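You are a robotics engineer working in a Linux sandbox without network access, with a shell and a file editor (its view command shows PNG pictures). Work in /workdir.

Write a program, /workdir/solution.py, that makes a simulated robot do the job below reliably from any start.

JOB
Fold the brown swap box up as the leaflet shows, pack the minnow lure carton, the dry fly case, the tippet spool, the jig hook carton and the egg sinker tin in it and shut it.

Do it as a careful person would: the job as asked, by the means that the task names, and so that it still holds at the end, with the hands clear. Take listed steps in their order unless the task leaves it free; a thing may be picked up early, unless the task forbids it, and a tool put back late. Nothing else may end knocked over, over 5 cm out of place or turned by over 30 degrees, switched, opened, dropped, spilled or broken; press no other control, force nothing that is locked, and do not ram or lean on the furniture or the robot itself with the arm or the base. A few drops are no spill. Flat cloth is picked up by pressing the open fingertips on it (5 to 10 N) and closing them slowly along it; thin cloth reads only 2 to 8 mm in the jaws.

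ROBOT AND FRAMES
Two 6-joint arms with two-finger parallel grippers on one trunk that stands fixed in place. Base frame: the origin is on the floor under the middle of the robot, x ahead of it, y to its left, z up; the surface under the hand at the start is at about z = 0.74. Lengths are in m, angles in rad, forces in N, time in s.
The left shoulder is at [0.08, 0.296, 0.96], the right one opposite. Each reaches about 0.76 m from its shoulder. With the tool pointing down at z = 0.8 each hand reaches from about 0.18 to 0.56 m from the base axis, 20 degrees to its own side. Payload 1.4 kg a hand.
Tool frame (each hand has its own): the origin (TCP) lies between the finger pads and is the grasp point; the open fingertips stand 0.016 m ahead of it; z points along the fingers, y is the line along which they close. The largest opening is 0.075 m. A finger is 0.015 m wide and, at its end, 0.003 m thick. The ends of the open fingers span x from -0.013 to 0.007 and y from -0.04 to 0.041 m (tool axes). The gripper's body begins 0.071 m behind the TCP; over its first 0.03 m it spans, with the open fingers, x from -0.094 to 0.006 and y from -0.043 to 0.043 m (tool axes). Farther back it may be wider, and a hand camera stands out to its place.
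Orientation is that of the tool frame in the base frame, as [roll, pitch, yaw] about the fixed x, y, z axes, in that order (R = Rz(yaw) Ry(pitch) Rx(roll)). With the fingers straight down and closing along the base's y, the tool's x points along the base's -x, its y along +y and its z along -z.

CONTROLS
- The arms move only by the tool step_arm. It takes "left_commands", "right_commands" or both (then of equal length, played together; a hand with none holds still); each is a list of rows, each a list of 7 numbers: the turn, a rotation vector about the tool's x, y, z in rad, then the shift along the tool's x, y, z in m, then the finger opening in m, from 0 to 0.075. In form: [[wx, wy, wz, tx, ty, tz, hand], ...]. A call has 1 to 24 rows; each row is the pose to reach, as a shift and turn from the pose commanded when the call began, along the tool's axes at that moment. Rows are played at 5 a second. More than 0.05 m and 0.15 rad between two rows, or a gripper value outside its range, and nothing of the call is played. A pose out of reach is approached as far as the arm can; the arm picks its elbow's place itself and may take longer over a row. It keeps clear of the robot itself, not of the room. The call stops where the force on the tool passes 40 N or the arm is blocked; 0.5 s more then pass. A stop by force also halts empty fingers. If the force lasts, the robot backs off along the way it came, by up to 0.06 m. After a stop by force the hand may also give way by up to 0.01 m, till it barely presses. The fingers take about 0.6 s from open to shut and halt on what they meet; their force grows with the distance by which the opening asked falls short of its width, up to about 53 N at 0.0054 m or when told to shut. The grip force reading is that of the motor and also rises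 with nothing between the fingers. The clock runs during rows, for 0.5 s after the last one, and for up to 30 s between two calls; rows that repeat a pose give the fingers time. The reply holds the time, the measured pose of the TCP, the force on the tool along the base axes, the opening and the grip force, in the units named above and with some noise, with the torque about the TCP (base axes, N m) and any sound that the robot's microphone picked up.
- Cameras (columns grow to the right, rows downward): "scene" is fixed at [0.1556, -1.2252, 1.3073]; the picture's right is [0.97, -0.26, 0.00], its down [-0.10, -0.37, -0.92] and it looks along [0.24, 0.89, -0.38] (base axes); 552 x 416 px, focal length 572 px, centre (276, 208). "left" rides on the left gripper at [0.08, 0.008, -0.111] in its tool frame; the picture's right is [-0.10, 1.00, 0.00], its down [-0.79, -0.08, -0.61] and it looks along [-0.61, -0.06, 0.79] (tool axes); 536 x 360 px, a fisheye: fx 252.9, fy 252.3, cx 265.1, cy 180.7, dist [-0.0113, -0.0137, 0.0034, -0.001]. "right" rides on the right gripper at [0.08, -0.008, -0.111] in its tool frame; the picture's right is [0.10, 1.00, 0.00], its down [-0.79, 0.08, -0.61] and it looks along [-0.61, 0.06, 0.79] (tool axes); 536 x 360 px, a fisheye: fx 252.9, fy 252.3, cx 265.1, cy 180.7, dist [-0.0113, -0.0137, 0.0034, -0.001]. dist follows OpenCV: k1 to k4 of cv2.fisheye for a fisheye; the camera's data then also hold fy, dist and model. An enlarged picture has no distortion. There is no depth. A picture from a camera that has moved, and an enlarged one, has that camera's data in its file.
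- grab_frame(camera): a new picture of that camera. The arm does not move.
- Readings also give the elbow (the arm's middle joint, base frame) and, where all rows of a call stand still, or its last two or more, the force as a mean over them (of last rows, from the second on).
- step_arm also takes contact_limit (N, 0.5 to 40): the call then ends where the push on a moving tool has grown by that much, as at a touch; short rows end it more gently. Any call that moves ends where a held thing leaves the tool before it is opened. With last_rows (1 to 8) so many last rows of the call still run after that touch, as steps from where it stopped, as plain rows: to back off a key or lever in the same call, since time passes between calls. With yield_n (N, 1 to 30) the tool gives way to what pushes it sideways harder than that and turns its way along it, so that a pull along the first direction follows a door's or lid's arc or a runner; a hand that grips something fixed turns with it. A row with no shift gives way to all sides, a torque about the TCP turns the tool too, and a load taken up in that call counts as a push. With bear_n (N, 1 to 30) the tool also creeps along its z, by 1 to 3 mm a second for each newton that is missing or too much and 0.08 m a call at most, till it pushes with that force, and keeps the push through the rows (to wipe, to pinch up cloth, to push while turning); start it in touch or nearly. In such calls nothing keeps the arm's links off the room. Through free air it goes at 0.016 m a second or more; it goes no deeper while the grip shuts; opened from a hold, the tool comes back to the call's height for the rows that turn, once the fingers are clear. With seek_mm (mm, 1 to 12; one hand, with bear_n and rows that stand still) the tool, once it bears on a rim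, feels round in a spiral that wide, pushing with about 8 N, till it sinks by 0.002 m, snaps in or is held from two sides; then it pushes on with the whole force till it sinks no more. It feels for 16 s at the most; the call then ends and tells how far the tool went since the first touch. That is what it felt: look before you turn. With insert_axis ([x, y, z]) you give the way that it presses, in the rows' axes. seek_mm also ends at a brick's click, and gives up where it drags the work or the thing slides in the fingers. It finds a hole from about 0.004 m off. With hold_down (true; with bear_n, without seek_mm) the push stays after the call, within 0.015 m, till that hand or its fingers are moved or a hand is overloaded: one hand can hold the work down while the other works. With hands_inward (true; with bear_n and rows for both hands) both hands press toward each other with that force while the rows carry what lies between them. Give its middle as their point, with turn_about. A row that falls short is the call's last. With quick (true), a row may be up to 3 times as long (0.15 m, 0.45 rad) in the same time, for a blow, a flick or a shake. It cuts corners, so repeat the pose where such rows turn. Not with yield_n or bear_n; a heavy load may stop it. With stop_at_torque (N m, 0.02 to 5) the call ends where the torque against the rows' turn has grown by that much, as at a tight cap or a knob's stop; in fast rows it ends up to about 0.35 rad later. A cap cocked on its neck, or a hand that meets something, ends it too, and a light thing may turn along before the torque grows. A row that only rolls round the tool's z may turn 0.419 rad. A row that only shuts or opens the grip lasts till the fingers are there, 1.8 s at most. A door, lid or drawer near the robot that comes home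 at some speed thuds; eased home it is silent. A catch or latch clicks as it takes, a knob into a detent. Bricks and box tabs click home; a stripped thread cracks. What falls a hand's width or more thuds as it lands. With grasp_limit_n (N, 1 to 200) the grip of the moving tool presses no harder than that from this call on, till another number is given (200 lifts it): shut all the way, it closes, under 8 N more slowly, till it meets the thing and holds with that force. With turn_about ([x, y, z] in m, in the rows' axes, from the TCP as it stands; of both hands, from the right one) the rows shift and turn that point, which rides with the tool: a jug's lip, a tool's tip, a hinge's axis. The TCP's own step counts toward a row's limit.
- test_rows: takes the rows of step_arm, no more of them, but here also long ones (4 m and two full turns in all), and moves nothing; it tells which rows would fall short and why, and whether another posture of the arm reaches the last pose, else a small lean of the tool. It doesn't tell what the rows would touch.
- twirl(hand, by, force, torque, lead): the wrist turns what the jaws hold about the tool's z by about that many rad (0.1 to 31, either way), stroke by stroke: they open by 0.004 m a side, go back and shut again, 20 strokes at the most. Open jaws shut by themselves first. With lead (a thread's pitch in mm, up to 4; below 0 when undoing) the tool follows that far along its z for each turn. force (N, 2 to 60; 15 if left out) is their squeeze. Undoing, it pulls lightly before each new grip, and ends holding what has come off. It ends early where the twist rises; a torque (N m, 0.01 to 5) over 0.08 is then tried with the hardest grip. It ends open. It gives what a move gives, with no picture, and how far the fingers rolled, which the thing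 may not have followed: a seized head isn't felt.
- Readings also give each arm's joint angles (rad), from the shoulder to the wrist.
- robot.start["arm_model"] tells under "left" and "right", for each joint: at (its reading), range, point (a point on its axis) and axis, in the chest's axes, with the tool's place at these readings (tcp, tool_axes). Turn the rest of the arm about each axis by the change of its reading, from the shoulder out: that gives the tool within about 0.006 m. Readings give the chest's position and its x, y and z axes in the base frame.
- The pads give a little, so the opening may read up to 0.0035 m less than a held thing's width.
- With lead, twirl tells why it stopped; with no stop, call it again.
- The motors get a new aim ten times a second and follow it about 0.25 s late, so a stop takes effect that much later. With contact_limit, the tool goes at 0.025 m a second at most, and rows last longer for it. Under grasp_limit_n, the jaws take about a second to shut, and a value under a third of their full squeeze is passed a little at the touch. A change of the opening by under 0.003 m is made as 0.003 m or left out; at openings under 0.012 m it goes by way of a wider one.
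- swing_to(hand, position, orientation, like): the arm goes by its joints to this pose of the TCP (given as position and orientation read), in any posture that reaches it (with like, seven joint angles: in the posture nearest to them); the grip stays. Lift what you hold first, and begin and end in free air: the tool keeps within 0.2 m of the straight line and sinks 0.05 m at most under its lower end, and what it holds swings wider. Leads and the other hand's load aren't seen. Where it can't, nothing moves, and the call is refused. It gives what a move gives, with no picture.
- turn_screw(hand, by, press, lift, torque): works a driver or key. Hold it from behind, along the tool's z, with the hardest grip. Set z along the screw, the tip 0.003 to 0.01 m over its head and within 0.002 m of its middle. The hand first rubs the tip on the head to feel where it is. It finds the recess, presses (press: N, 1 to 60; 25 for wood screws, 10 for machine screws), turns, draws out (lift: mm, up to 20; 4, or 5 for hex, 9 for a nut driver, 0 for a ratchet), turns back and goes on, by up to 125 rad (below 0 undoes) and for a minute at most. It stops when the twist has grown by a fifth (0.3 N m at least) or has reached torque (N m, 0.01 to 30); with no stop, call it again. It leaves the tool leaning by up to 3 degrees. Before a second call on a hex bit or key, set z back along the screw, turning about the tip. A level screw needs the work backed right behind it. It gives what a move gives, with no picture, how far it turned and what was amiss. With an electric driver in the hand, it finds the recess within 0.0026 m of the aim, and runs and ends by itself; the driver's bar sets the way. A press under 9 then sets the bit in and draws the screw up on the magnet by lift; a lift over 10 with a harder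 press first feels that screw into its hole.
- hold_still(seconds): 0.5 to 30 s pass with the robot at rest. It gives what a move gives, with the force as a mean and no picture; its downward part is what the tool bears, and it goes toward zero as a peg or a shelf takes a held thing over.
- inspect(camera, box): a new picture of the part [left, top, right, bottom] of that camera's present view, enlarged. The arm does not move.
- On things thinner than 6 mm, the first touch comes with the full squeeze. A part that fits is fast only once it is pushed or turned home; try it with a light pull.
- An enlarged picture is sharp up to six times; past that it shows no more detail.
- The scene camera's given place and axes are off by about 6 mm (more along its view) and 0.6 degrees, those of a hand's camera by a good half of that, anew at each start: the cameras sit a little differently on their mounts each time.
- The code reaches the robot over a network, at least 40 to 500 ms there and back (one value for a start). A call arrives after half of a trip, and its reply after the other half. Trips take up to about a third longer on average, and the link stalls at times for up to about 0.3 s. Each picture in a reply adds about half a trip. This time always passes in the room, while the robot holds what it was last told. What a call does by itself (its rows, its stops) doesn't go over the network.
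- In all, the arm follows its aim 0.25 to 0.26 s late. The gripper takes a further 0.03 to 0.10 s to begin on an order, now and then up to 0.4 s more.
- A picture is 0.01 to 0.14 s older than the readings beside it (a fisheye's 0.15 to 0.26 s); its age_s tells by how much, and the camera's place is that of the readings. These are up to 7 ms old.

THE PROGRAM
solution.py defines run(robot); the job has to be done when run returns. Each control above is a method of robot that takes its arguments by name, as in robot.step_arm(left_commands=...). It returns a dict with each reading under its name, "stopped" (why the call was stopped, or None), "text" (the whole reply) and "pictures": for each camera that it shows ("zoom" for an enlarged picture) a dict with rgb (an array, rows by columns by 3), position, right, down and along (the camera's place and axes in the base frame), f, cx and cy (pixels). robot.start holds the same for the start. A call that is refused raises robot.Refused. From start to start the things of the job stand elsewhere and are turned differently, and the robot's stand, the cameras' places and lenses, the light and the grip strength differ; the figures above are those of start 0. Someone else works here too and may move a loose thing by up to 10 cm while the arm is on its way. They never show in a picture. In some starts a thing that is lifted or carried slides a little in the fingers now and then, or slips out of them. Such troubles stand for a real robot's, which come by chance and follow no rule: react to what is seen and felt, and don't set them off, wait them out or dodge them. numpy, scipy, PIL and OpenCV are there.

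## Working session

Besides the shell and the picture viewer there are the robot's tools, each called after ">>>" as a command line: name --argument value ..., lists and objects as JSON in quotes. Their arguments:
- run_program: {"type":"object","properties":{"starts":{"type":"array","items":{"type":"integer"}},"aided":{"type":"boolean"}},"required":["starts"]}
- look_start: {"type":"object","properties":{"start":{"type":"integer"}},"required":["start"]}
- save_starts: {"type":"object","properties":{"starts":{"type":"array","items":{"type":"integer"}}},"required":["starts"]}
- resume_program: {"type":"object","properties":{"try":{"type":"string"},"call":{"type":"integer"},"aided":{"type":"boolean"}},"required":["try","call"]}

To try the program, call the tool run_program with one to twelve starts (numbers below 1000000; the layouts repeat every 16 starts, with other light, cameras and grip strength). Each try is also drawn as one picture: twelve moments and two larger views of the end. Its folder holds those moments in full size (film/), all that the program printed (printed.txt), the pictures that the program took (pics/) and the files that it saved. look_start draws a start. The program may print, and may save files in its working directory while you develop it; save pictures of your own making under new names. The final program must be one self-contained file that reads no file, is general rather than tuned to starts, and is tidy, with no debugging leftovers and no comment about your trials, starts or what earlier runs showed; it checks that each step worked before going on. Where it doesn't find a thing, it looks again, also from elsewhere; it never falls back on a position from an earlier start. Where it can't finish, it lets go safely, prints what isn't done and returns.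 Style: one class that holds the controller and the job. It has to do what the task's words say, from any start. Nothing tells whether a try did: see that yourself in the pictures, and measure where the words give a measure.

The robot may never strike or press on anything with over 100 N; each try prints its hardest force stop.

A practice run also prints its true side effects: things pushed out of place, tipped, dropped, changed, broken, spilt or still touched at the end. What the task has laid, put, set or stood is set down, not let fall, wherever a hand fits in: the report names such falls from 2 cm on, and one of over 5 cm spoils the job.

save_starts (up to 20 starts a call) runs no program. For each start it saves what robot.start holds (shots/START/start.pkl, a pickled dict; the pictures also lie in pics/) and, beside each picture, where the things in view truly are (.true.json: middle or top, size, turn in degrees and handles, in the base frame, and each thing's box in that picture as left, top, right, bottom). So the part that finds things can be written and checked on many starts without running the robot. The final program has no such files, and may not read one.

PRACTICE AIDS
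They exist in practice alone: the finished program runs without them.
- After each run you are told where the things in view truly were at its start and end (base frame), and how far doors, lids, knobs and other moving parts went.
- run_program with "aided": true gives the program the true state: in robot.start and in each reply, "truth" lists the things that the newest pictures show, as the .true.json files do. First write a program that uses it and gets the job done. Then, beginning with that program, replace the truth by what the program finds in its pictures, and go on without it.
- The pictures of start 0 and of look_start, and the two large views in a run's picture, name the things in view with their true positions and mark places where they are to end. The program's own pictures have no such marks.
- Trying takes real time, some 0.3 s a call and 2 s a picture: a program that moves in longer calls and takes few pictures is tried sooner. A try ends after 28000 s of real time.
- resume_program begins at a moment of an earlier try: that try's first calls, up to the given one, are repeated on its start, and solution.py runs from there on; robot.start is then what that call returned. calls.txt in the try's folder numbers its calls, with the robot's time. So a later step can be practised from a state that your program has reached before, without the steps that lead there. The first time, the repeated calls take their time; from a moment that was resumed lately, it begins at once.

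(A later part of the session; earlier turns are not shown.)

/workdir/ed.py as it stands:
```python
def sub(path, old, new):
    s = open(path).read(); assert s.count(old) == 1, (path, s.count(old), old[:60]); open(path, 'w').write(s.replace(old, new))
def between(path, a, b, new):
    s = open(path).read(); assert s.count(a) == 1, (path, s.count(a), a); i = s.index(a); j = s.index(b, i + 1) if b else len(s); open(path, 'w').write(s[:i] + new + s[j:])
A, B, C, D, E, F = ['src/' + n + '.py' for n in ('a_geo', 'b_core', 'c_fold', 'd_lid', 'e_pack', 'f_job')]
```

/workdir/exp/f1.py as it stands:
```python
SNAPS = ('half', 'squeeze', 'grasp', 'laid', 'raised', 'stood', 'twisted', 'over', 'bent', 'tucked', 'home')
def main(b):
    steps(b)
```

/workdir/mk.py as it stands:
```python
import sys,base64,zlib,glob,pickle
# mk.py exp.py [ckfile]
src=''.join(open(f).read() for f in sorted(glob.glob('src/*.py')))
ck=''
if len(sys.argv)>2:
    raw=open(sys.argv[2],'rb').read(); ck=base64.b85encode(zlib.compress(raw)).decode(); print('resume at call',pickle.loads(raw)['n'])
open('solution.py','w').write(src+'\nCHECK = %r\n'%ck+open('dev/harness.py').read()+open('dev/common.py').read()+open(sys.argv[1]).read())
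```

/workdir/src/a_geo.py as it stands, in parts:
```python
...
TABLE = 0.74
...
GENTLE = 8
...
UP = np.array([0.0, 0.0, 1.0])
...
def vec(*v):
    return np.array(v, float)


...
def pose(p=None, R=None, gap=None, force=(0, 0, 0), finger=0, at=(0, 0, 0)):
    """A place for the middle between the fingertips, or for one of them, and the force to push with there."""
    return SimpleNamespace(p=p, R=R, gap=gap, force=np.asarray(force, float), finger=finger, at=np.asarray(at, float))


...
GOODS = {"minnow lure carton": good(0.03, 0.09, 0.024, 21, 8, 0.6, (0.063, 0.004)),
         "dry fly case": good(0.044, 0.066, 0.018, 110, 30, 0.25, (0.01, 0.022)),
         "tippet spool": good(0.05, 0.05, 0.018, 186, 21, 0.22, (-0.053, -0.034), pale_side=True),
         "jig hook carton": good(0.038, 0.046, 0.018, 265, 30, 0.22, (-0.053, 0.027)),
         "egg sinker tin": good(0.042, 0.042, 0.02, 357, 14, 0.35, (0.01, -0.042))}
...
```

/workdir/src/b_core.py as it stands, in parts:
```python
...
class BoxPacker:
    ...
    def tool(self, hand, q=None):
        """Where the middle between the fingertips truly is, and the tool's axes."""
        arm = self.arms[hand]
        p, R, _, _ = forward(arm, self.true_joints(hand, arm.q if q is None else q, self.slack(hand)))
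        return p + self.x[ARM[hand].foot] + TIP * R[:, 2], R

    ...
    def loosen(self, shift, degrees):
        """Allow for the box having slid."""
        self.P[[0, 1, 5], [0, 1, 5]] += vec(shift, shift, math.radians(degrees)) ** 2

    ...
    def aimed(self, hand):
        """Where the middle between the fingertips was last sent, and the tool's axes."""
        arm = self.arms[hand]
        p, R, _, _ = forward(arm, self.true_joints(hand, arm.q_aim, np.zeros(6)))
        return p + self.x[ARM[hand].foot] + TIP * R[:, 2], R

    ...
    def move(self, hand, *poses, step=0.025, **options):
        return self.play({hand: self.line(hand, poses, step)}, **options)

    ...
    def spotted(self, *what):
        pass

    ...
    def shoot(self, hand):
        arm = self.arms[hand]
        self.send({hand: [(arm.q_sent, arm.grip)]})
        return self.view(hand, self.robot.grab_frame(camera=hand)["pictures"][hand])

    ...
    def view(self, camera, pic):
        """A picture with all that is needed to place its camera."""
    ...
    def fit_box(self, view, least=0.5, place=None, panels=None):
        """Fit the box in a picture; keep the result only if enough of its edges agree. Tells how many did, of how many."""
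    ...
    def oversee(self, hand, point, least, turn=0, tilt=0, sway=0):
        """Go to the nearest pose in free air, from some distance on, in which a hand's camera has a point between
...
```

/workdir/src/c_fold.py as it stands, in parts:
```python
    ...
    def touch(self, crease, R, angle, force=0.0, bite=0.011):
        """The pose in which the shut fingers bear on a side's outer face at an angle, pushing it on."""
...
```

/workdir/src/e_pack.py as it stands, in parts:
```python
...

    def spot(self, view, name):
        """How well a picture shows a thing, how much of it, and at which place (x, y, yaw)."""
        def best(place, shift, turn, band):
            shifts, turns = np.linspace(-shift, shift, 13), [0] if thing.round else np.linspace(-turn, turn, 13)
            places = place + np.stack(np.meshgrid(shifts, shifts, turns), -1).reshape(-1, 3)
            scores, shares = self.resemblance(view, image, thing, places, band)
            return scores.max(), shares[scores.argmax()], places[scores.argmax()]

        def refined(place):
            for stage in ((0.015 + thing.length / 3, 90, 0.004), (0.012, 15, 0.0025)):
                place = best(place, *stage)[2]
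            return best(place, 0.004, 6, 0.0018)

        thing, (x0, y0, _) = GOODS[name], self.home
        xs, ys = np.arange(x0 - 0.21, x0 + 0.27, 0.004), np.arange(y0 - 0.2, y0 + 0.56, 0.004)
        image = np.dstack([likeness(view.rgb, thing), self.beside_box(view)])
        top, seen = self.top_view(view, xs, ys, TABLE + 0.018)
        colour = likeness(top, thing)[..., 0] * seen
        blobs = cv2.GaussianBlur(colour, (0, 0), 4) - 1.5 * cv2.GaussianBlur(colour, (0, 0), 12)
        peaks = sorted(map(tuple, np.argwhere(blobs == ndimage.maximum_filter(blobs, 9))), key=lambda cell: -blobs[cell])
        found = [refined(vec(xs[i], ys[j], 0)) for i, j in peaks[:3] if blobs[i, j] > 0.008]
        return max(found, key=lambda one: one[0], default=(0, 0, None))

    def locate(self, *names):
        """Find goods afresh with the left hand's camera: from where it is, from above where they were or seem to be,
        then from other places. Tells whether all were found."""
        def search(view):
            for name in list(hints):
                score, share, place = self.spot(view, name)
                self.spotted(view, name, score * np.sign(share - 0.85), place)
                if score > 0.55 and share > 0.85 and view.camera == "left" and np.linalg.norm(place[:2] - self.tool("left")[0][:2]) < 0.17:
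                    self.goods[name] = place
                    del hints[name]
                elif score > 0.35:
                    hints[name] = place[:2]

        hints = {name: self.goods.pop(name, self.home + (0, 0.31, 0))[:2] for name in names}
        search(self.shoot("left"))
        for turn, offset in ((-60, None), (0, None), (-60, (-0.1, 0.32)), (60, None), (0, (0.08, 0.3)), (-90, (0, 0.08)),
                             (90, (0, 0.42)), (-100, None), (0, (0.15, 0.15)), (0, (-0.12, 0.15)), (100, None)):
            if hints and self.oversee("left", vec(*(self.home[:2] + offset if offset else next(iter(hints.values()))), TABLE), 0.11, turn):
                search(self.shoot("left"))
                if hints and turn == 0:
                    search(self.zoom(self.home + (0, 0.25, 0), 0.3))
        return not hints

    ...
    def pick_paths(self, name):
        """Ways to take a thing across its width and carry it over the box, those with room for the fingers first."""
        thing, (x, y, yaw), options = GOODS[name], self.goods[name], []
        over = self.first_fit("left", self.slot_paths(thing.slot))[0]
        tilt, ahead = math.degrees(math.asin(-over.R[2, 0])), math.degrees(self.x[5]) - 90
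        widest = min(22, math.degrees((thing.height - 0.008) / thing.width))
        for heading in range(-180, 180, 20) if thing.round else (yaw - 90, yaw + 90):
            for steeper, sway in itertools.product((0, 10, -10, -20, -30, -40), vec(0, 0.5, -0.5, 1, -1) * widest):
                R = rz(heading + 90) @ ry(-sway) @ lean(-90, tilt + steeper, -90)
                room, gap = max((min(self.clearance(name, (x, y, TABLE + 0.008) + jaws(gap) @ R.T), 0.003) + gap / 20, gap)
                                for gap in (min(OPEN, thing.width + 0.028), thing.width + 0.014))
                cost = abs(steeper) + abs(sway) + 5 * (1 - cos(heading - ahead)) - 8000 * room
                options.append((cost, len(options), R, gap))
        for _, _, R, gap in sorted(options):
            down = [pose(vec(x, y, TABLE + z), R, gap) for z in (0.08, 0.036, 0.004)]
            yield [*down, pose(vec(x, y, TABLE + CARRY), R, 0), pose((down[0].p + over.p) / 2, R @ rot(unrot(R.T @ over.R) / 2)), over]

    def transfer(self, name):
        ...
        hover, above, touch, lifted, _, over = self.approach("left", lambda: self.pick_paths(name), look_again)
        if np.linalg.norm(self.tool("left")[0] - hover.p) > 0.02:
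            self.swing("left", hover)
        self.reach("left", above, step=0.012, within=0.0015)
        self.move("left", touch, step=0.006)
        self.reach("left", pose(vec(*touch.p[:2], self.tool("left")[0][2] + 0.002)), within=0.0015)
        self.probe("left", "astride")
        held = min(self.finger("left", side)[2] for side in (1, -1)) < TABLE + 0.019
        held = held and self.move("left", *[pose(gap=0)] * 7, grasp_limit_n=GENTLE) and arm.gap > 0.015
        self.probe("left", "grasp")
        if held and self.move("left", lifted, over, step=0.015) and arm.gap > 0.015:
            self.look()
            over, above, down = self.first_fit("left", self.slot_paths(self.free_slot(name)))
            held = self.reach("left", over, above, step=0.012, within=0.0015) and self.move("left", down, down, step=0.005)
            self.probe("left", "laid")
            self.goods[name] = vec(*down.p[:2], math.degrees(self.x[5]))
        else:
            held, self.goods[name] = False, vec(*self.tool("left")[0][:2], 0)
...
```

```bash
cd /workdir && cat src/d_lid.py
```

```text
    # ------------------------------------------------------------------ back wall, wings and flap

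    def grip_front(self):
        """Have the left hand hold the tray by the near end of its double front wall, unless it does."""
        def paths(along=(-0.05,)):
            return self.grip_paths([(x, *spot[1:]) for x in along], [lean(0, tilt) for tilt in (25, 32, 40, 15)])

        arm, spot = self.arms["left"], vec(-0.05, 0.078, 0.028 if any(map(self.packed, self.goods)) else 0.016)
        self.withdraw("right")
        if arm.grip > 0 or arm.gap < 0.005 or np.linalg.norm(self.local(self.tool("left")[0]) - spot) > 0.025:
            if arm.wrench.any() or arm.grip == 0 < arm.gap - 0.001:
                self.lift_off("left", 0.03)
            if self.best_fit("left", paths())[0] < -0.004:
                self.grip("left", lambda: paths((-0.02, 0.01, 0.04)), 0.005)
                self.arrange("left", YAWS, left=paths)
                self.lift_off("left", 0.03)
            self.grip("left", paths, 0.005)

    def back_paths(self):
        """Ways to get a finger under the lid's end and swing the back wall up with it."""
        def under(angle, force=1.5, radius=0.19):
            tip = crease.point + radius * crease.radial(angle) - 0.004 * crease.onward(angle)
            return pose(tip, R, 0, force * crease.onward(angle))

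        crease = self.crease("back")
        low = crease.point + 0.25 * crease.out + 0.014 * UP
        for heading in (80, 70, 60, 50, 40):
            R = self.facing(rz(heading - 90) @ rx(60) @ DOWN)
            yield [pose(low + 0.08 * UP, R, 0), pose(low), pose(low - 0.05 * crease.out), under(15, radius=0.2), under(25, radius=0.2),
                   *map(under, range(35, 102, 11)), *[under(angle, 0) for angle in (90, 70, 45)], under(35, 0, 0.25)]

    def raise_back(self):
        """Lift the tray so that the lid comes off the table, and swing the back wall up."""
        poses = self.approach("right", self.back_paths)
        spot, R = self.aimed("left")
        self.reach("right", poses[1], within=0.003)
        self.move("left", pose(), pose(spot + 0.035 * UP, rot(self.crease("back").axis * 0.05) @ R), step=0.01)
        self.move("right", *poses[2:5], step=0.012)
        self.probe("right", "arc")
        self.move("left", pose(spot, R), pose(force=-18 * UP), step=0.008)
        self.move("right", *poses[5:-4], step=0.012)
        self.dwell(15)
        self.probe("right", "up")
        self.move("right", *poses[-4:], step=0.02)
        self.relax(3, "flap")
        self.loosen(0.006, 2)
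        self.look("right", back=(0, 44, 55), lid=(-3, 6, 45))

    def fold_back(self):
        for _ in range(3):
            if self.angle("back") + self.angle("lid") < 30:
                self.grip_front()
                self.arrange("left", (0, -8, -15), right=self.back_paths)
                self.raise_back()
        if self.angle("back") + self.angle("lid") < 30:
            raise Failed("the back wall does not come up")
        for attempt in range(2):
            if self.angle("back") + self.angle("lid") < 62:
                self.crease_lid(48 + 6 * attempt)

    def crease_lid(self, lid):
        """Bend the lid some way over the upright back wall, so that it stays raised."""
        self.stand_tray(dict(left=self.backing_paths, right=self.lid_paths))
        self.stand_lid_up(lid)
        self.dwell(20)
        self.probe("right", "stood")
        steps = np.linspace(1, 0, 10)
        self.together({"right": [self.raising(t, lid, max(0, 7 * t - 3), 0.01 * (1 - t)) for t in steps],
                       "left": [self.backing(max(0, 7 * t - 2), 13) for t in steps]})
        self.move("right", self.raising(0, off=0.03), step=0.012)
        self.move("left", self.backing(), self.backing(off=0.012))
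        self.lift_off("left")
        self.look("left", "right", back=(5, 48, 62), lid=(0, 22, 50))

    def look_at_lid(self, *hands):
        """Look at the box, whose raised lid may have sunk or risen a little."""
        self.look(*hands, **{name: self.angle(name) + vec(-14, 0, 9) for name in ("back", "lid")})

    def twist(self, name, yaws, paths, rest):
        """Take a wing or the flap by its faces and turn it in about its crease, so far that it stays."""
        for _ in range(4):
            if self.angle(name) > rest - 5:
                return
            self.grip_front()
            self.arrange("left", yaws, right=paths)
            self.look_at_lid()
            poses = self.approach("right", paths)
            self.reach("right", poses[1], step=0.015, within=0.002)
            self.move("right", *[poses[2]] * 3)
            self.probe("right", "gripped")
            if self.arms["right"].gap > 0.001:
                self.move("right", *poses[3:-4], step=0.008)
                self.dwell(15)
                self.probe("right", "twisted")
                held = self.arms["right"].gap > 0.001
                self.move("right", *poses[-4:], step=0.015)
                if held:
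                    self.expect(name, rest, 2)
                    return
            else:
                self.move("right", poses[1], poses[0], step=0.015)
            self.look("right", **{name: (-10, self.angle(name), 95)})
        raise Failed("a wing or the flap does not fold")

    def wing_path(self, name, slant, lead):
        crease, start = self.crease(name, -0.043), self.angle(name) + lead
        down = unit(self.crease(name, 0.01).point - self.crease(name).point)

        def at(angle, gap, back=0.0):
            radial = crease.radial(angle)
            z = cos(slant) * down - sin(slant) * radial
            return pose(crease.point + 0.021 * radial - back * z, axes(z, np.cross(radial, z)), gap)

        wide = 0.04 + 0.0006 * lead
        return [at(start, wide, 0.08), at(start, wide), *[at(angle, 0) for angle in (*np.linspace(start, 150, 10), 120, 90)],
                at(90, 0.02), at(90, 0.02, 0.08)]

    def flap_path(self, slant, along):
        start, lid, across = max(self.angle("flap"), 5), self.angle("lid"), self.box_frame()[1][:, 0]
        give = np.clip(self.angle("back") + lid - 44, 0, 34)

        def at(angle, gap, back=0.0, strain=0.0):
            crease = self.crease("flap", along, lid=lid - give * strain)
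            z = sin(slant) * across - cos(slant) * crease.radial(angle)
            return pose(crease.point + 0.013 * crease.radial(angle) - back * z, axes(z, np.cross(across, z)), gap, -1.5 * strain * crease.up)

        return [at(start, 0.045, 0.06), at(start, 0.045), *[at(start + (115 - start) * t, 0, 0, min(1, 2 * t)) for t in np.linspace(0, 1, 11)],
                at(92, 0, 0, 0.7), at(69, 0, 0, 0.4), at(69, 0.03, 0, 0.4), at(69, 0.03, 0.06, 0.4)]

    def fold_wings(self):
        for name in ("wingF", "wingN"):
            self.twist(name, (-50, -60, -70, -40), lambda: (self.wing_path(name, slant, lead) for lead in (0, 20) for slant in (20, 10, 0)), 89)
        self.twist("flap", (0, -10, -20, -30, -40), lambda: (self.flap_path(slant, along) for slant in (30, 40, 48) for along in (-0.02, 0.03)), 60)

    # ------------------------------------------------------------------ shutting

    def astride(self, lid, press, heel, gap=0.07):
        """The pose with one fingertip low on the upright back wall and the other on the lid, and their two pushes."""
        crease = self.crease("lid", 0, back=90)
        low = crease.point - 0.0145 * crease.out - CARD / 2 * crease.up
        surface = crease.point - CARD / 2 * crease.onward(lid)
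        along = (low - surface) @ crease.radial(lid)
        high = surface + (along + math.sqrt(along ** 2 + gap ** 2 - (low - surface) @ (low - surface))) * crease.radial(lid)
        y = unit(high - low)
        R = axes(np.cross(y, -crease.axis), y)
        meet = high + crease.onward(lid) * (high - low)[2] / sin(lid)
        return pose(meet, R, gap, press * crease.onward(lid) + heel * crease.up, at=(meet - (low + high) / 2) @ R)

    def on_flap(self, R, lid, flap, push=0.0, drag=0.0, off=0.0):
        """The pose in which the shut fingers bear on the flap's outer face, the back wall being upright."""
        crease = self.crease("flap", 0, back=90, lid=lid)
        spot = crease.point + 0.023 * crease.radial(flap) - (CARD / 2 + off) * crease.onward(flap)
        return pose(spot, R, 0, -push * self.box_frame()[1][:, 1] - drag * UP, at=(0, -0.003, 0))

    def backing(self, force=0.0, weight=0.0, off=0.0, rise=0.0):
        """The pose in which the left fingers straddle the front wall's outer edge, to back the tray and hold it down."""
        return pose(self.world((0, 0.083 + off, 0.036 + off / 3 + rise)), self.facing(rz(15) @ rx(-55) @ DOWN), 0.012,
                    self.facing(vec(0, -force, -weight)), finger=1)

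    def raising(self, t, end=40, force=0.0, off=0.0):
        """The pose in which a right finger has pushed the lid part of the way from its rest to an upright back wall.
        The finger slides toward the hinge, so that its friction keeps the tray from tipping."""
        back, lid = self.angle("back"), self.angle("lid")
        crease, angle = self.crease("lid", 0, back=back + (90 - back) * t), lid + (max(end, lid) - lid) * t
        spot = crease.point + (0.072 - 0.015 * t) * crease.radial(angle) - CARD / 2 * crease.onward(angle) + self.facing(vec(0, -off, 0))
        return pose(spot, self.astride(40, 0, 0).R, 0.07, force * crease.onward(angle), finger=1)

    def flap_paths(self):
        for tilt, pitch in ((22, 0), (22, 15), (28, 25)):
            R = self.facing(rx(-tilt) @ ry(-pitch) @ DOWN)
            yield [self.on_flap(R, 72, 65), self.on_flap(R, 72, 112, 12), *self.backing_paths()[0]]

    def backing_paths(self):
        return [[self.backing(off=0.03, rise=0.05), self.backing(), self.backing(5, 13)]]

    def lid_paths(self):
        return [[self.raising(0, off=0.05), self.raising(0.5, force=2), self.astride(40, 3, 0), self.astride(72, 4.5, 10.5), self.astride(83, 6.5, 0)]]

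    def stand_tray(self, *needs):
        """Slide the tray, unless it stands so, to where the hands can take the paths of the first of some needs
        that can be met, and let go of it."""
        self.withdraw("right")
        for work in needs:
            if min(self.best_fit(hand, paths())[0] for hand, paths in work.items()) > -0.003 and abs(self.x[5]) < 0.6:
                break
            self.grip_front()
            if self.arrange("left", YAWS, **work) > -0.003:
                break
        if self.arms["left"].wrench.any():
            self.lift_off("left", 0.03)
        self.look_at_lid("left")

    def stand_lid_up(self, lid=40):
        """Push the back wall upright with the right hand, while the left backs the tray."""
        self.swing("right", self.raising(0, off=0.05))
        self.approach("left", self.backing_paths)
        self.reach("left", self.backing(off=0.012), self.backing(off=0.003, rise=0.003), step=0.01)
        self.move("left", *[self.backing(2, rise=0.003)] * 2, self.backing(2.5, 13), step=0.003)
        self.probe("left", "backed")
        self.move("right", self.raising(0, off=0.05), self.raising(0, off=0.008), step=0.01)
        steps = np.linspace(0, 1, 13)
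        self.together({"right": [self.raising(t, lid, t * lid / 13) for t in steps], "left": [self.backing(2.5 + 2.5 * t, 13) for t in steps]})
        self.probe("right", "raised")

    def bring_lid_over(self):
        """Take the lid nearly down with one finger, while the other keeps the back wall upright."""
        steps, lid = np.linspace(0, 1, 13), max(40, self.angle("lid"))
        self.together({"right": [self.astride(lid + (AJAR - lid) * t, 3 + t, 2 * min(1, 3 * t)) for t in steps],
                       "left": [self.backing(5, 13) for t in steps]})
        self.together({"right": [self.astride(AJAR, 4, 0)] * 4, "left": [self.backing(5 * t, 13 * t) for t in (0.6, 0.3, 0, 0)]})
        self.probe("right", "over")
        self.move("left", self.backing(off=0.025), step=0.012)

    def tuck_flap(self):
        """See where the flap hangs, bend it in over the front wall and take it down behind it."""
        _, y, z = self.local(self.finger("right", 1)) - self.local(self.crease("lid", 0, back=90).point)
        lid, flap = math.degrees(math.atan2(y, z - CARD / 2)), self.angle("flap")
        R = self.first_fit("left", self.flap_paths())[0].R
        self.move("left", self.on_flap(R, lid, flap, off=0.035), step=0.012)
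        self.expect("back", 90, 1)
        self.look("left", lid=(lid - 8, lid, lid + 8), flap=(flap - 15, flap, flap + 15))
        lid, flap, steps = self.angle("back") + self.angle("lid") - 90, self.angle("flap"), np.linspace(0, 1, 13)
        self.reach("left", self.on_flap(R, lid, flap, off=0.015), self.on_flap(R, lid, flap, off=0.003), step=0.008)
        self.together({"right": [self.astride(AJAR, 4, 10.5 * t) for t in steps],
                       "left": [self.on_flap(R, lid, flap + (112 - flap) * t, 12 * t, 0.5 + 2 * t) for t in steps]})
        self.probe("left", "bent")
        steps = steps[::2]
        self.together({"right": [self.astride(AJAR + (81 - lid) * t, 4.5, 10.5) for t in steps],
                       "left": [self.on_flap(R, lid + (82 - lid) * t, 112 - 7 * t, 12, 3) for t in steps]})
        self.probe("left", "tucked")
        self.together({"right": [self.astride(AJAR + 81 - lid + 2 * t, 4.5 + 2 * t, 10.5 * (1 - t)) for t in steps],
                       "left": [self.on_flap(R, 81, 105 - 30 * t, 12 * max(0, 1 - 1.3 * t)) for t in steps]})
        self.move("right", self.astride(AJAR + 82 - lid, 2, 0))
        self.move("left", pose(self.world((0, 0.105, 0.1))), step=0.012)
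        self.lift_off("right")
        self.expect("flap", 72, 8)
        self.look("left", back=(40, 87, 91), lid=(30, 84, 95))
        self.withdraw("right")

    def shut(self):
        for _ in range(3):
            self.withdraw("left")
            self.stand_tray(dict(left=self.flap_paths, right=self.lid_paths))
            self.stand_lid_up()
            self.bring_lid_over()
            self.tuck_flap()
            if self.angle("back") + self.angle("lid") > 166:
                self.press("left", (0, 0.068, 0.046), [lean(0, tilt) for tilt in (5, 20, 35)] + [lean(-60, 40)], 7, 0.018)
                self.dwell(20)
                self.probe("left", "home")
                self.lift_off("left")
                self.expect("back", 88, 1.5)
                self.look("left", lid=(45, 91, 96))
                self.withdraw("left")
                if abs(self.angle("back") + self.angle("lid") - 180) < 4:
                    return
            self.withdraw("left")
            self.look(back=(40, 50, 91), lid=(30, 48, 95))
        raise Failed("the lid does not stay shut")
```

```bash
cd /workdir && cat > /tmp/e.py <<'EOF'
from ed import *
sub(E, '''    def spot(self, view, name):
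        """How well a picture shows a thing, how much of it, and at which place (x, y, yaw)."""''',
'''    def spot(self, view, name, hint):
        """How well a picture shows a thing, how much of it, and at which place (x, y, yaw); one where it is expected
        counts for more."""''')
sub(E, '''        def refined(place):
            for stage in ((0.015 + thing.length / 3, 90, 0.004), (0.012, 15, 0.0025)):
                place = best(place, *stage)[2]
            return best(place, 0.004, 6, 0.0018)
''', '''        def refined(place, bonus=0.0):
            score, share, place = best(best(place, 0.012, 15, 0.0025)[2], 0.004, 6, 0.0018)
            return score + bonus, share, place
''')
sub(E, '''        found = [refined(vec(xs[i], ys[j], 0)) for i, j in peaks[:3] if blobs[i, j] > 0.008]
        return max(found, key=lambda one: one[0], default=(0, 0, None))
''', '''        rough = [best(vec(xs[i], ys[j], 0), 0.015 + thing.length / 3, 90, 0.004)[2] for i, j in peaks[:3] if blobs[i, j] > 0.008]
        return max([refined(hint, 0.1), *map(refined, rough)], key=lambda one: one[0])
''')
between(E, '''        def search(view):
''', '''        search(self.shoot("left"))
        for turn''', '''        def search(view):
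            self.loosen(0.002, 1)
            self.fit_box(view, 0.6)
            for name in list(hints):
                score, share, place = self.spot(view, name, hints[name])
                self.spotted(view, name, score * np.sign(share - 0.85), place)
                if score > 0.55 and share > 0.85 and view.camera == "left" and np.linalg.norm(place[:2] - self.tool("left")[0][:2]) < 0.17:
                    self.goods[name] = place
                    del hints[name]
                elif score > 0.4:
                    hints[name] = place

        hints = {name: self.goods.pop(name, vec(self.home[0], self.home[1] + 0.31, 0)) for name in names}
''')
sub(E, '''            if hints and self.oversee("left", vec(*(self.home[:2] + offset if offset else next(iter(hints.values()))), TABLE), 0.11, turn):''',
'''            if hints and self.oversee("left", vec(*(self.home[:2] + offset if offset else next(iter(hints.values()))[:2]), TABLE), 0.11, turn):''')
sub(E, "(thing.height - 0.008) / thing.width", "(thing.height - 0.011) / thing.width")
sub(E, "abs(steeper) + abs(sway) + 5", "abs(steeper) + 3 * abs(sway) + 5")
sub(E, '''        held = held and self.move("left", *[pose(gap=0)] * 7, grasp_limit_n=GENTLE) and arm.gap > 0.015
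''', '''        shut = pose(self.aimed("left")[0] - (touch.gap - GOODS[name].width) / 2 * abs(touch.R[2, 1]) * UP, gap=0)
        held = held and self.move("left", *[shut] * 7, grasp_limit_n=GENTLE) and arm.gap > 0.015
''')
EOF
PYTHONPATH=. python3 /tmp/e.py; cat dry.py; cat dryall.sh; cat off.py
```

```text
"""dry run of solution.py on ideal kinematics: dry.py [start]"""
import sys,os,pickle,numpy as np,runpy
from scipy.spatial.transform import Rotation
D='/tmp/dry'+(sys.argv[1] if len(sys.argv)>1 else ''); os.makedirs(D,exist_ok=True); os.system('rm -f %s/*'%D); os.chdir(D)
M=runpy.run_path('/workdir/solution.py')
start=pickle.load(open('/workdir/shots/%s/start.pkl'%(sys.argv[1] if len(sys.argv)>1 else 15),'rb'))
class Fake:
    Refused=RuntimeError
    def __init__(s): s.start=start; s.t=0
    def bind(s,b):
        s.b=b; s.cmd={h:a.sent for h,a in b.arms.items()}; s.q={h:a.q.copy() for h,a in b.arms.items()}; s.g={h:a.gap for h,a in b.arms.items()}
    def reply(s):
        r=dict(text='',stopped=None,time_s=round(s.t,1))
        for h in s.cmd:
            r[h+'_position']=s.cmd[h][0]; r[h+'_orientation']=Rotation.from_matrix(s.cmd[h][1]).as_euler('xyz'); r[h+'_joint angles']=np.insert(s.q[h],2,0)
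            r[h+'_finger_gap']=s.g[h]; r[h+'_ft_force']=[0,0,0]; r[h+'_wrist_torque']=[0,0,0]; r[h+'_grip_force']=0
        return r
    def step_arm(s,**k):
        for h in s.cmd:
            rows=k.get(h+'_commands')
            if not rows: continue
            p0,R0=s.cmd[h]; last=np.zeros(6); s.t+=.2*len(rows)+.7
            for r in rows:
                r=np.array(r); assert np.linalg.norm(r[3:6]-last[3:])<=.05 and np.linalg.norm(M['unrot'](M['rot'](r[:3])@M['rot'](last[:3]).T))<=.15,('row too long',r,last); last=r[:6]
                s.cmd[h]=(p0+R0@r[3:6],R0@M['rot'](r[:3])); s.q[h],_=M['inverse'](s.b.arms[h],*s.cmd[h]); s.g[h]=r[6]
        return s.reply()
    def hold_still(s,**k): return s.reply()
    def grab_frame(s,camera): return dict(text='',pictures={camera:start['pictures'][camera]})
    def inspect(s,camera,box): return dict(text='',pictures={'zoom':start['pictures'][camera]})
f=Fake(); b=M['Dev'](f); f.bind(b); b.dry=True
G=M['main'].__globals__; Dev=M['Dev']
def look(*hands,**creases):
    for k,(lo,a,hi) in creases.items(): b.expect(k,a,1)
import json
TG={t['name']:np.array([*t['centre'][:2],t['yaw']%180-90]) for c in ('scene','left','right') for t in json.load(open('/workdir/shots/%s/pics/000_%s.true.json'%(sys.argv[1],c)))['things'] if t['name'] in G['GOODS']}
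def locate(*names):
    for n in names: b.goods.setdefault(n,TG[n])
    return True
b.locate=locate
b.persist=lambda step:step()
b.miss=lambda h:np.zeros(3); b.look=look; b.settle=lambda *a,**k:None; b.mark=lambda n:None; b.probe=lambda *a:None; b.trace=lambda *a:None
b.fit=lambda *a:None if hasattr(b,'found') else Dev.fit(b,*a)
def fb(v,l=.5,p=None,panels=None): return np.array([100,100]) if hasattr(b,'found') else Dev.fit_box(b,v,l)
b.fit_box=fb; b.fit=lambda *a: None if hasattr(b,'found') else Dev.fit(b,*a)
def find(): Dev.find(b); b.found=1; G['log']('home',b.home.round(3))
b.find=find
def lock(R): Dev.lock_front(b,R); b.clicked=True
b.lock_front=lock
note=b.note; held=set()
def note2(r):
    for h,a in b.arms.items():
        if a.wrench.any(): a.q=a.q_aim.copy()
        import inspect
        fn=[f.function for f in inspect.stack()]
        if a.gap==0 and (('grip' in fn or 'twist' in fn) and 'swing' not in fn and abs(b.tool(h)[0][2]-.98)>.02 or h in held): a.gap=.0022 if h=='right' else .009; held.add(h)
        elif a.gap>0: held.discard(h)
        if a.gap==0 and h=='left' and 'transfer' in fn and 'swing' not in fn: a.gap=.04
        if 'pinch' in fn and h=='right' and a.wrench.any() and a.grip<.047: a.gap=a.grip+.024
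b.note=note2
ff=b.first_fit
def ff2(hand,paths):
    paths=list(paths)
    if len(paths)>40:
        r=ff(hand,paths); i=[i for i,P in enumerate(paths) if P is r][0]
        if i>1: G['log']('   pick',r[0].p.round(2),i,r[0].R[:,2].round(2),'sway %.0f'%np.degrees(r[0].R[2,1]),r[0].gap)
        return r
    paths=list(paths); room=b.surroundings(hand,True); out=[]
    import inspect
    for P in paths[:12]:
        try: rows=b.line(hand,P)
        except Exception as e: out.append('X'); continue
        re=[r.reach for r in rows]; ro=[room(r.q,r.grip,r.give) for r in rows]; i=int(np.argmin(re)); r=rows[i]; a=b.arms[hand]
        lim=np.minimum(r.q+r.give-a.low,a.high-r.q-r.give); j=int(lim.argmin()) if lim.min()<r.reach+.01 else 'L'
        k=int(np.argmin(ro)); balls,radii=G['arm_balls'](a,rows[k].q,rows[k].grip); o,sz=b.balls(G['OTHER'][hand])
        d=dict(plat=np.linalg.norm(balls-np.clip(balls,*G['PLATFORM']),axis=1)-radii,easel=(b.home+(.197,0,0)-balls)@G['EASEL']-radii,arm=(np.linalg.norm(balls[:,None]-o,axis=2)-sz).min(1)-radii)
        w=min(d,key=lambda k:d[k].min()); w=w+str(int(d[w].argmin())) if d[w].min()<ro[k]+.006 else 'tab'
        out.append('r%.2f(j%s@%d) %.0f(%s@%d)'%(re[i],j,i,ro[k]*1e3,w,k))
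    fn=[f.function for f in inspect.stack()[1:4]]; b.remark=lambda *a:got.append(a); got=[]
    try: r=ff(hand,paths); got=[(0,0,[i for i,P in enumerate(paths) if P is r][0],got[0][2])]; del b.remark
    except G['Failed']:
        r=[P for P,o in zip(paths,out) if o!='X']; got=[(0,0,-1,-1)]
        if not r: G['log']('!!',hand,fn,'all out of reach'); raise
        r=r[0]
    key=(hand,fn[1],len(paths),round(b.x[5],1),np.round(r[2].p if len(r)>2 else r[0].p,1).tobytes())
    if key not in seen and (len(sys.argv)>2 or got[0][3]<0): G['log']('!!' if got[0][2]<0 else '  ',hand,fn[1],b.x[:2].round(2),'->',got[0][2:],' | '.join(out))
    seen.add(key); return r
seen=set()
b.first_fit=ff2
try: M['main'](b); print('dry ok',b.robot.n,'calls',round(f.t),'s')
except Exception as e:
    import traceback; print('FAIL',e,[(t.name,t.lineno) for t in traceback.extract_tb(e.__traceback__)][2:])
#!/bin/sh
for i in ${@:-0 1 2 3 4 5 6 7 8 9 10 11 12 13 14 15}; do echo $i; done | OMP_NUM_THREADS=1 OPENBLAS_NUM_THREADS=1 xargs -P2 -I{} sh -c 'r=$(python3 dry.py {} 2>&1 | tail -1); echo "{}: $r"'
"""offline replay of saved looks"""
import pickle, glob, sys, re
src = ''.join(open('src/%s.py' % k).read() for k in ('a_geo', 'b_core', 'c_fold', 'd_lid', 'e_pack'))
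exec(src)
CHECK = None
import builtins
_h = open('dev/harness.py').read().replace("open('log.txt', 'w')", "sys.stdout")
exec(_h); exec(open('dev/common.py').read())
def load(path):
    d = pickle.load(open(path, 'rb'))
    b = BoxPacker.__new__(BoxPacker)
    b.x, b.P, b.arms = d['x'].copy(), d['P'].copy(), d['arms']
    views = []
    for v in d['views']:
        v = SimpleNamespace(**v); v.rgb = v.pic['rgb'].astype(np.float32); v.wobble = np.zeros(6); views.append(v)
    T = {TN[k]: t['now'] for k, t in d['truth'].items() if k in TN}
    fresh = {TN[k] for k, t in d['truth'].items() if k in TN and t['n'] >= d['n'] - 3}
    return b, views, T, fresh, d
def doubtful(b):
    return [k for k, v in zip(NAMES, np.diag(b.P)[FOLDS]) if v > math.radians(4) ** 2]
```

```bash
cd /workdir && python3 mk.py exp/f1.py && time sh dryall.sh && for i in 0 1 2 3 4 5 6 7 8 9 10 11 12 13 14 15; do echo "== $i"; sed -n '/===== pack/,/===== shut/p' /tmp/dry$i/log.txt | grep "pick\|remark fit" | uniq | cut -c1-120; done
```

```text
0: dry ok 381 calls 785 s
1: dry ok 389 calls 812 s
2: dry ok 428 calls 888 s
3: dry ok 385 calls 805 s
4: dry ok 380 calls 799 s
5: dry ok 382 calls 789 s
6: dry ok 382 calls 790 s
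7: dry ok 433 calls 912 s
8: dry ok 392 calls 819 s
10: dry ok 431 calls 909 s
9: dry ok 443 calls 931 s
12: dry ok 395 calls 828 s
11: dry ok 380 calls 805 s
13: dry ok 382 calls 790 s
14: dry ok 463 calls 959 s
15: dry ok 383 calls 797 s
== 0
== 1
  remark fit left 0.0
   pick [0.6  0.08 0.82] 9 [ 0.16 -0.56 -0.81] sway 11 0.057999999999999996
  remark fit left 0.0
   pick [0.6  0.08 0.82] 9 [ 0.16 -0.56 -0.81] sway 11 0.057999999999999996
== 2
== 3
== 4
== 5
   pick [0.62 0.17 0.82] 9 [ 0.18 -0.47 -0.87] sway 11 0.057999999999999996
== 6
== 7
   pick [0.21 0.15 0.82] 334 [-0.26  0.22 -0.94] sway 0 0.075
== 8
   pick [0.61 0.08 0.82] 9 [ 0.19 -0.52 -0.83] sway 11 0.057999999999999996
== 9
   pick [0.23 0.17 0.82] 312 [-0.1   0.18 -0.98] sway 0 0.075
   pick [0.22 0.   0.82] 212 [-0.58 -0.02 -0.82] sway -12 0.07
== 10
== 11
== 12
   pick [0.6  0.08 0.82] 9 [ 0.16 -0.55 -0.82] sway 11 0.057999999999999996
== 13
== 14
   pick [0.57 0.01 0.82] 9 [ 0.07 -0.55 -0.83] sway 11 0.057999999999999996
== 15
real	2m44.939s
user	5m19.302s
sys	0m1.795s
```

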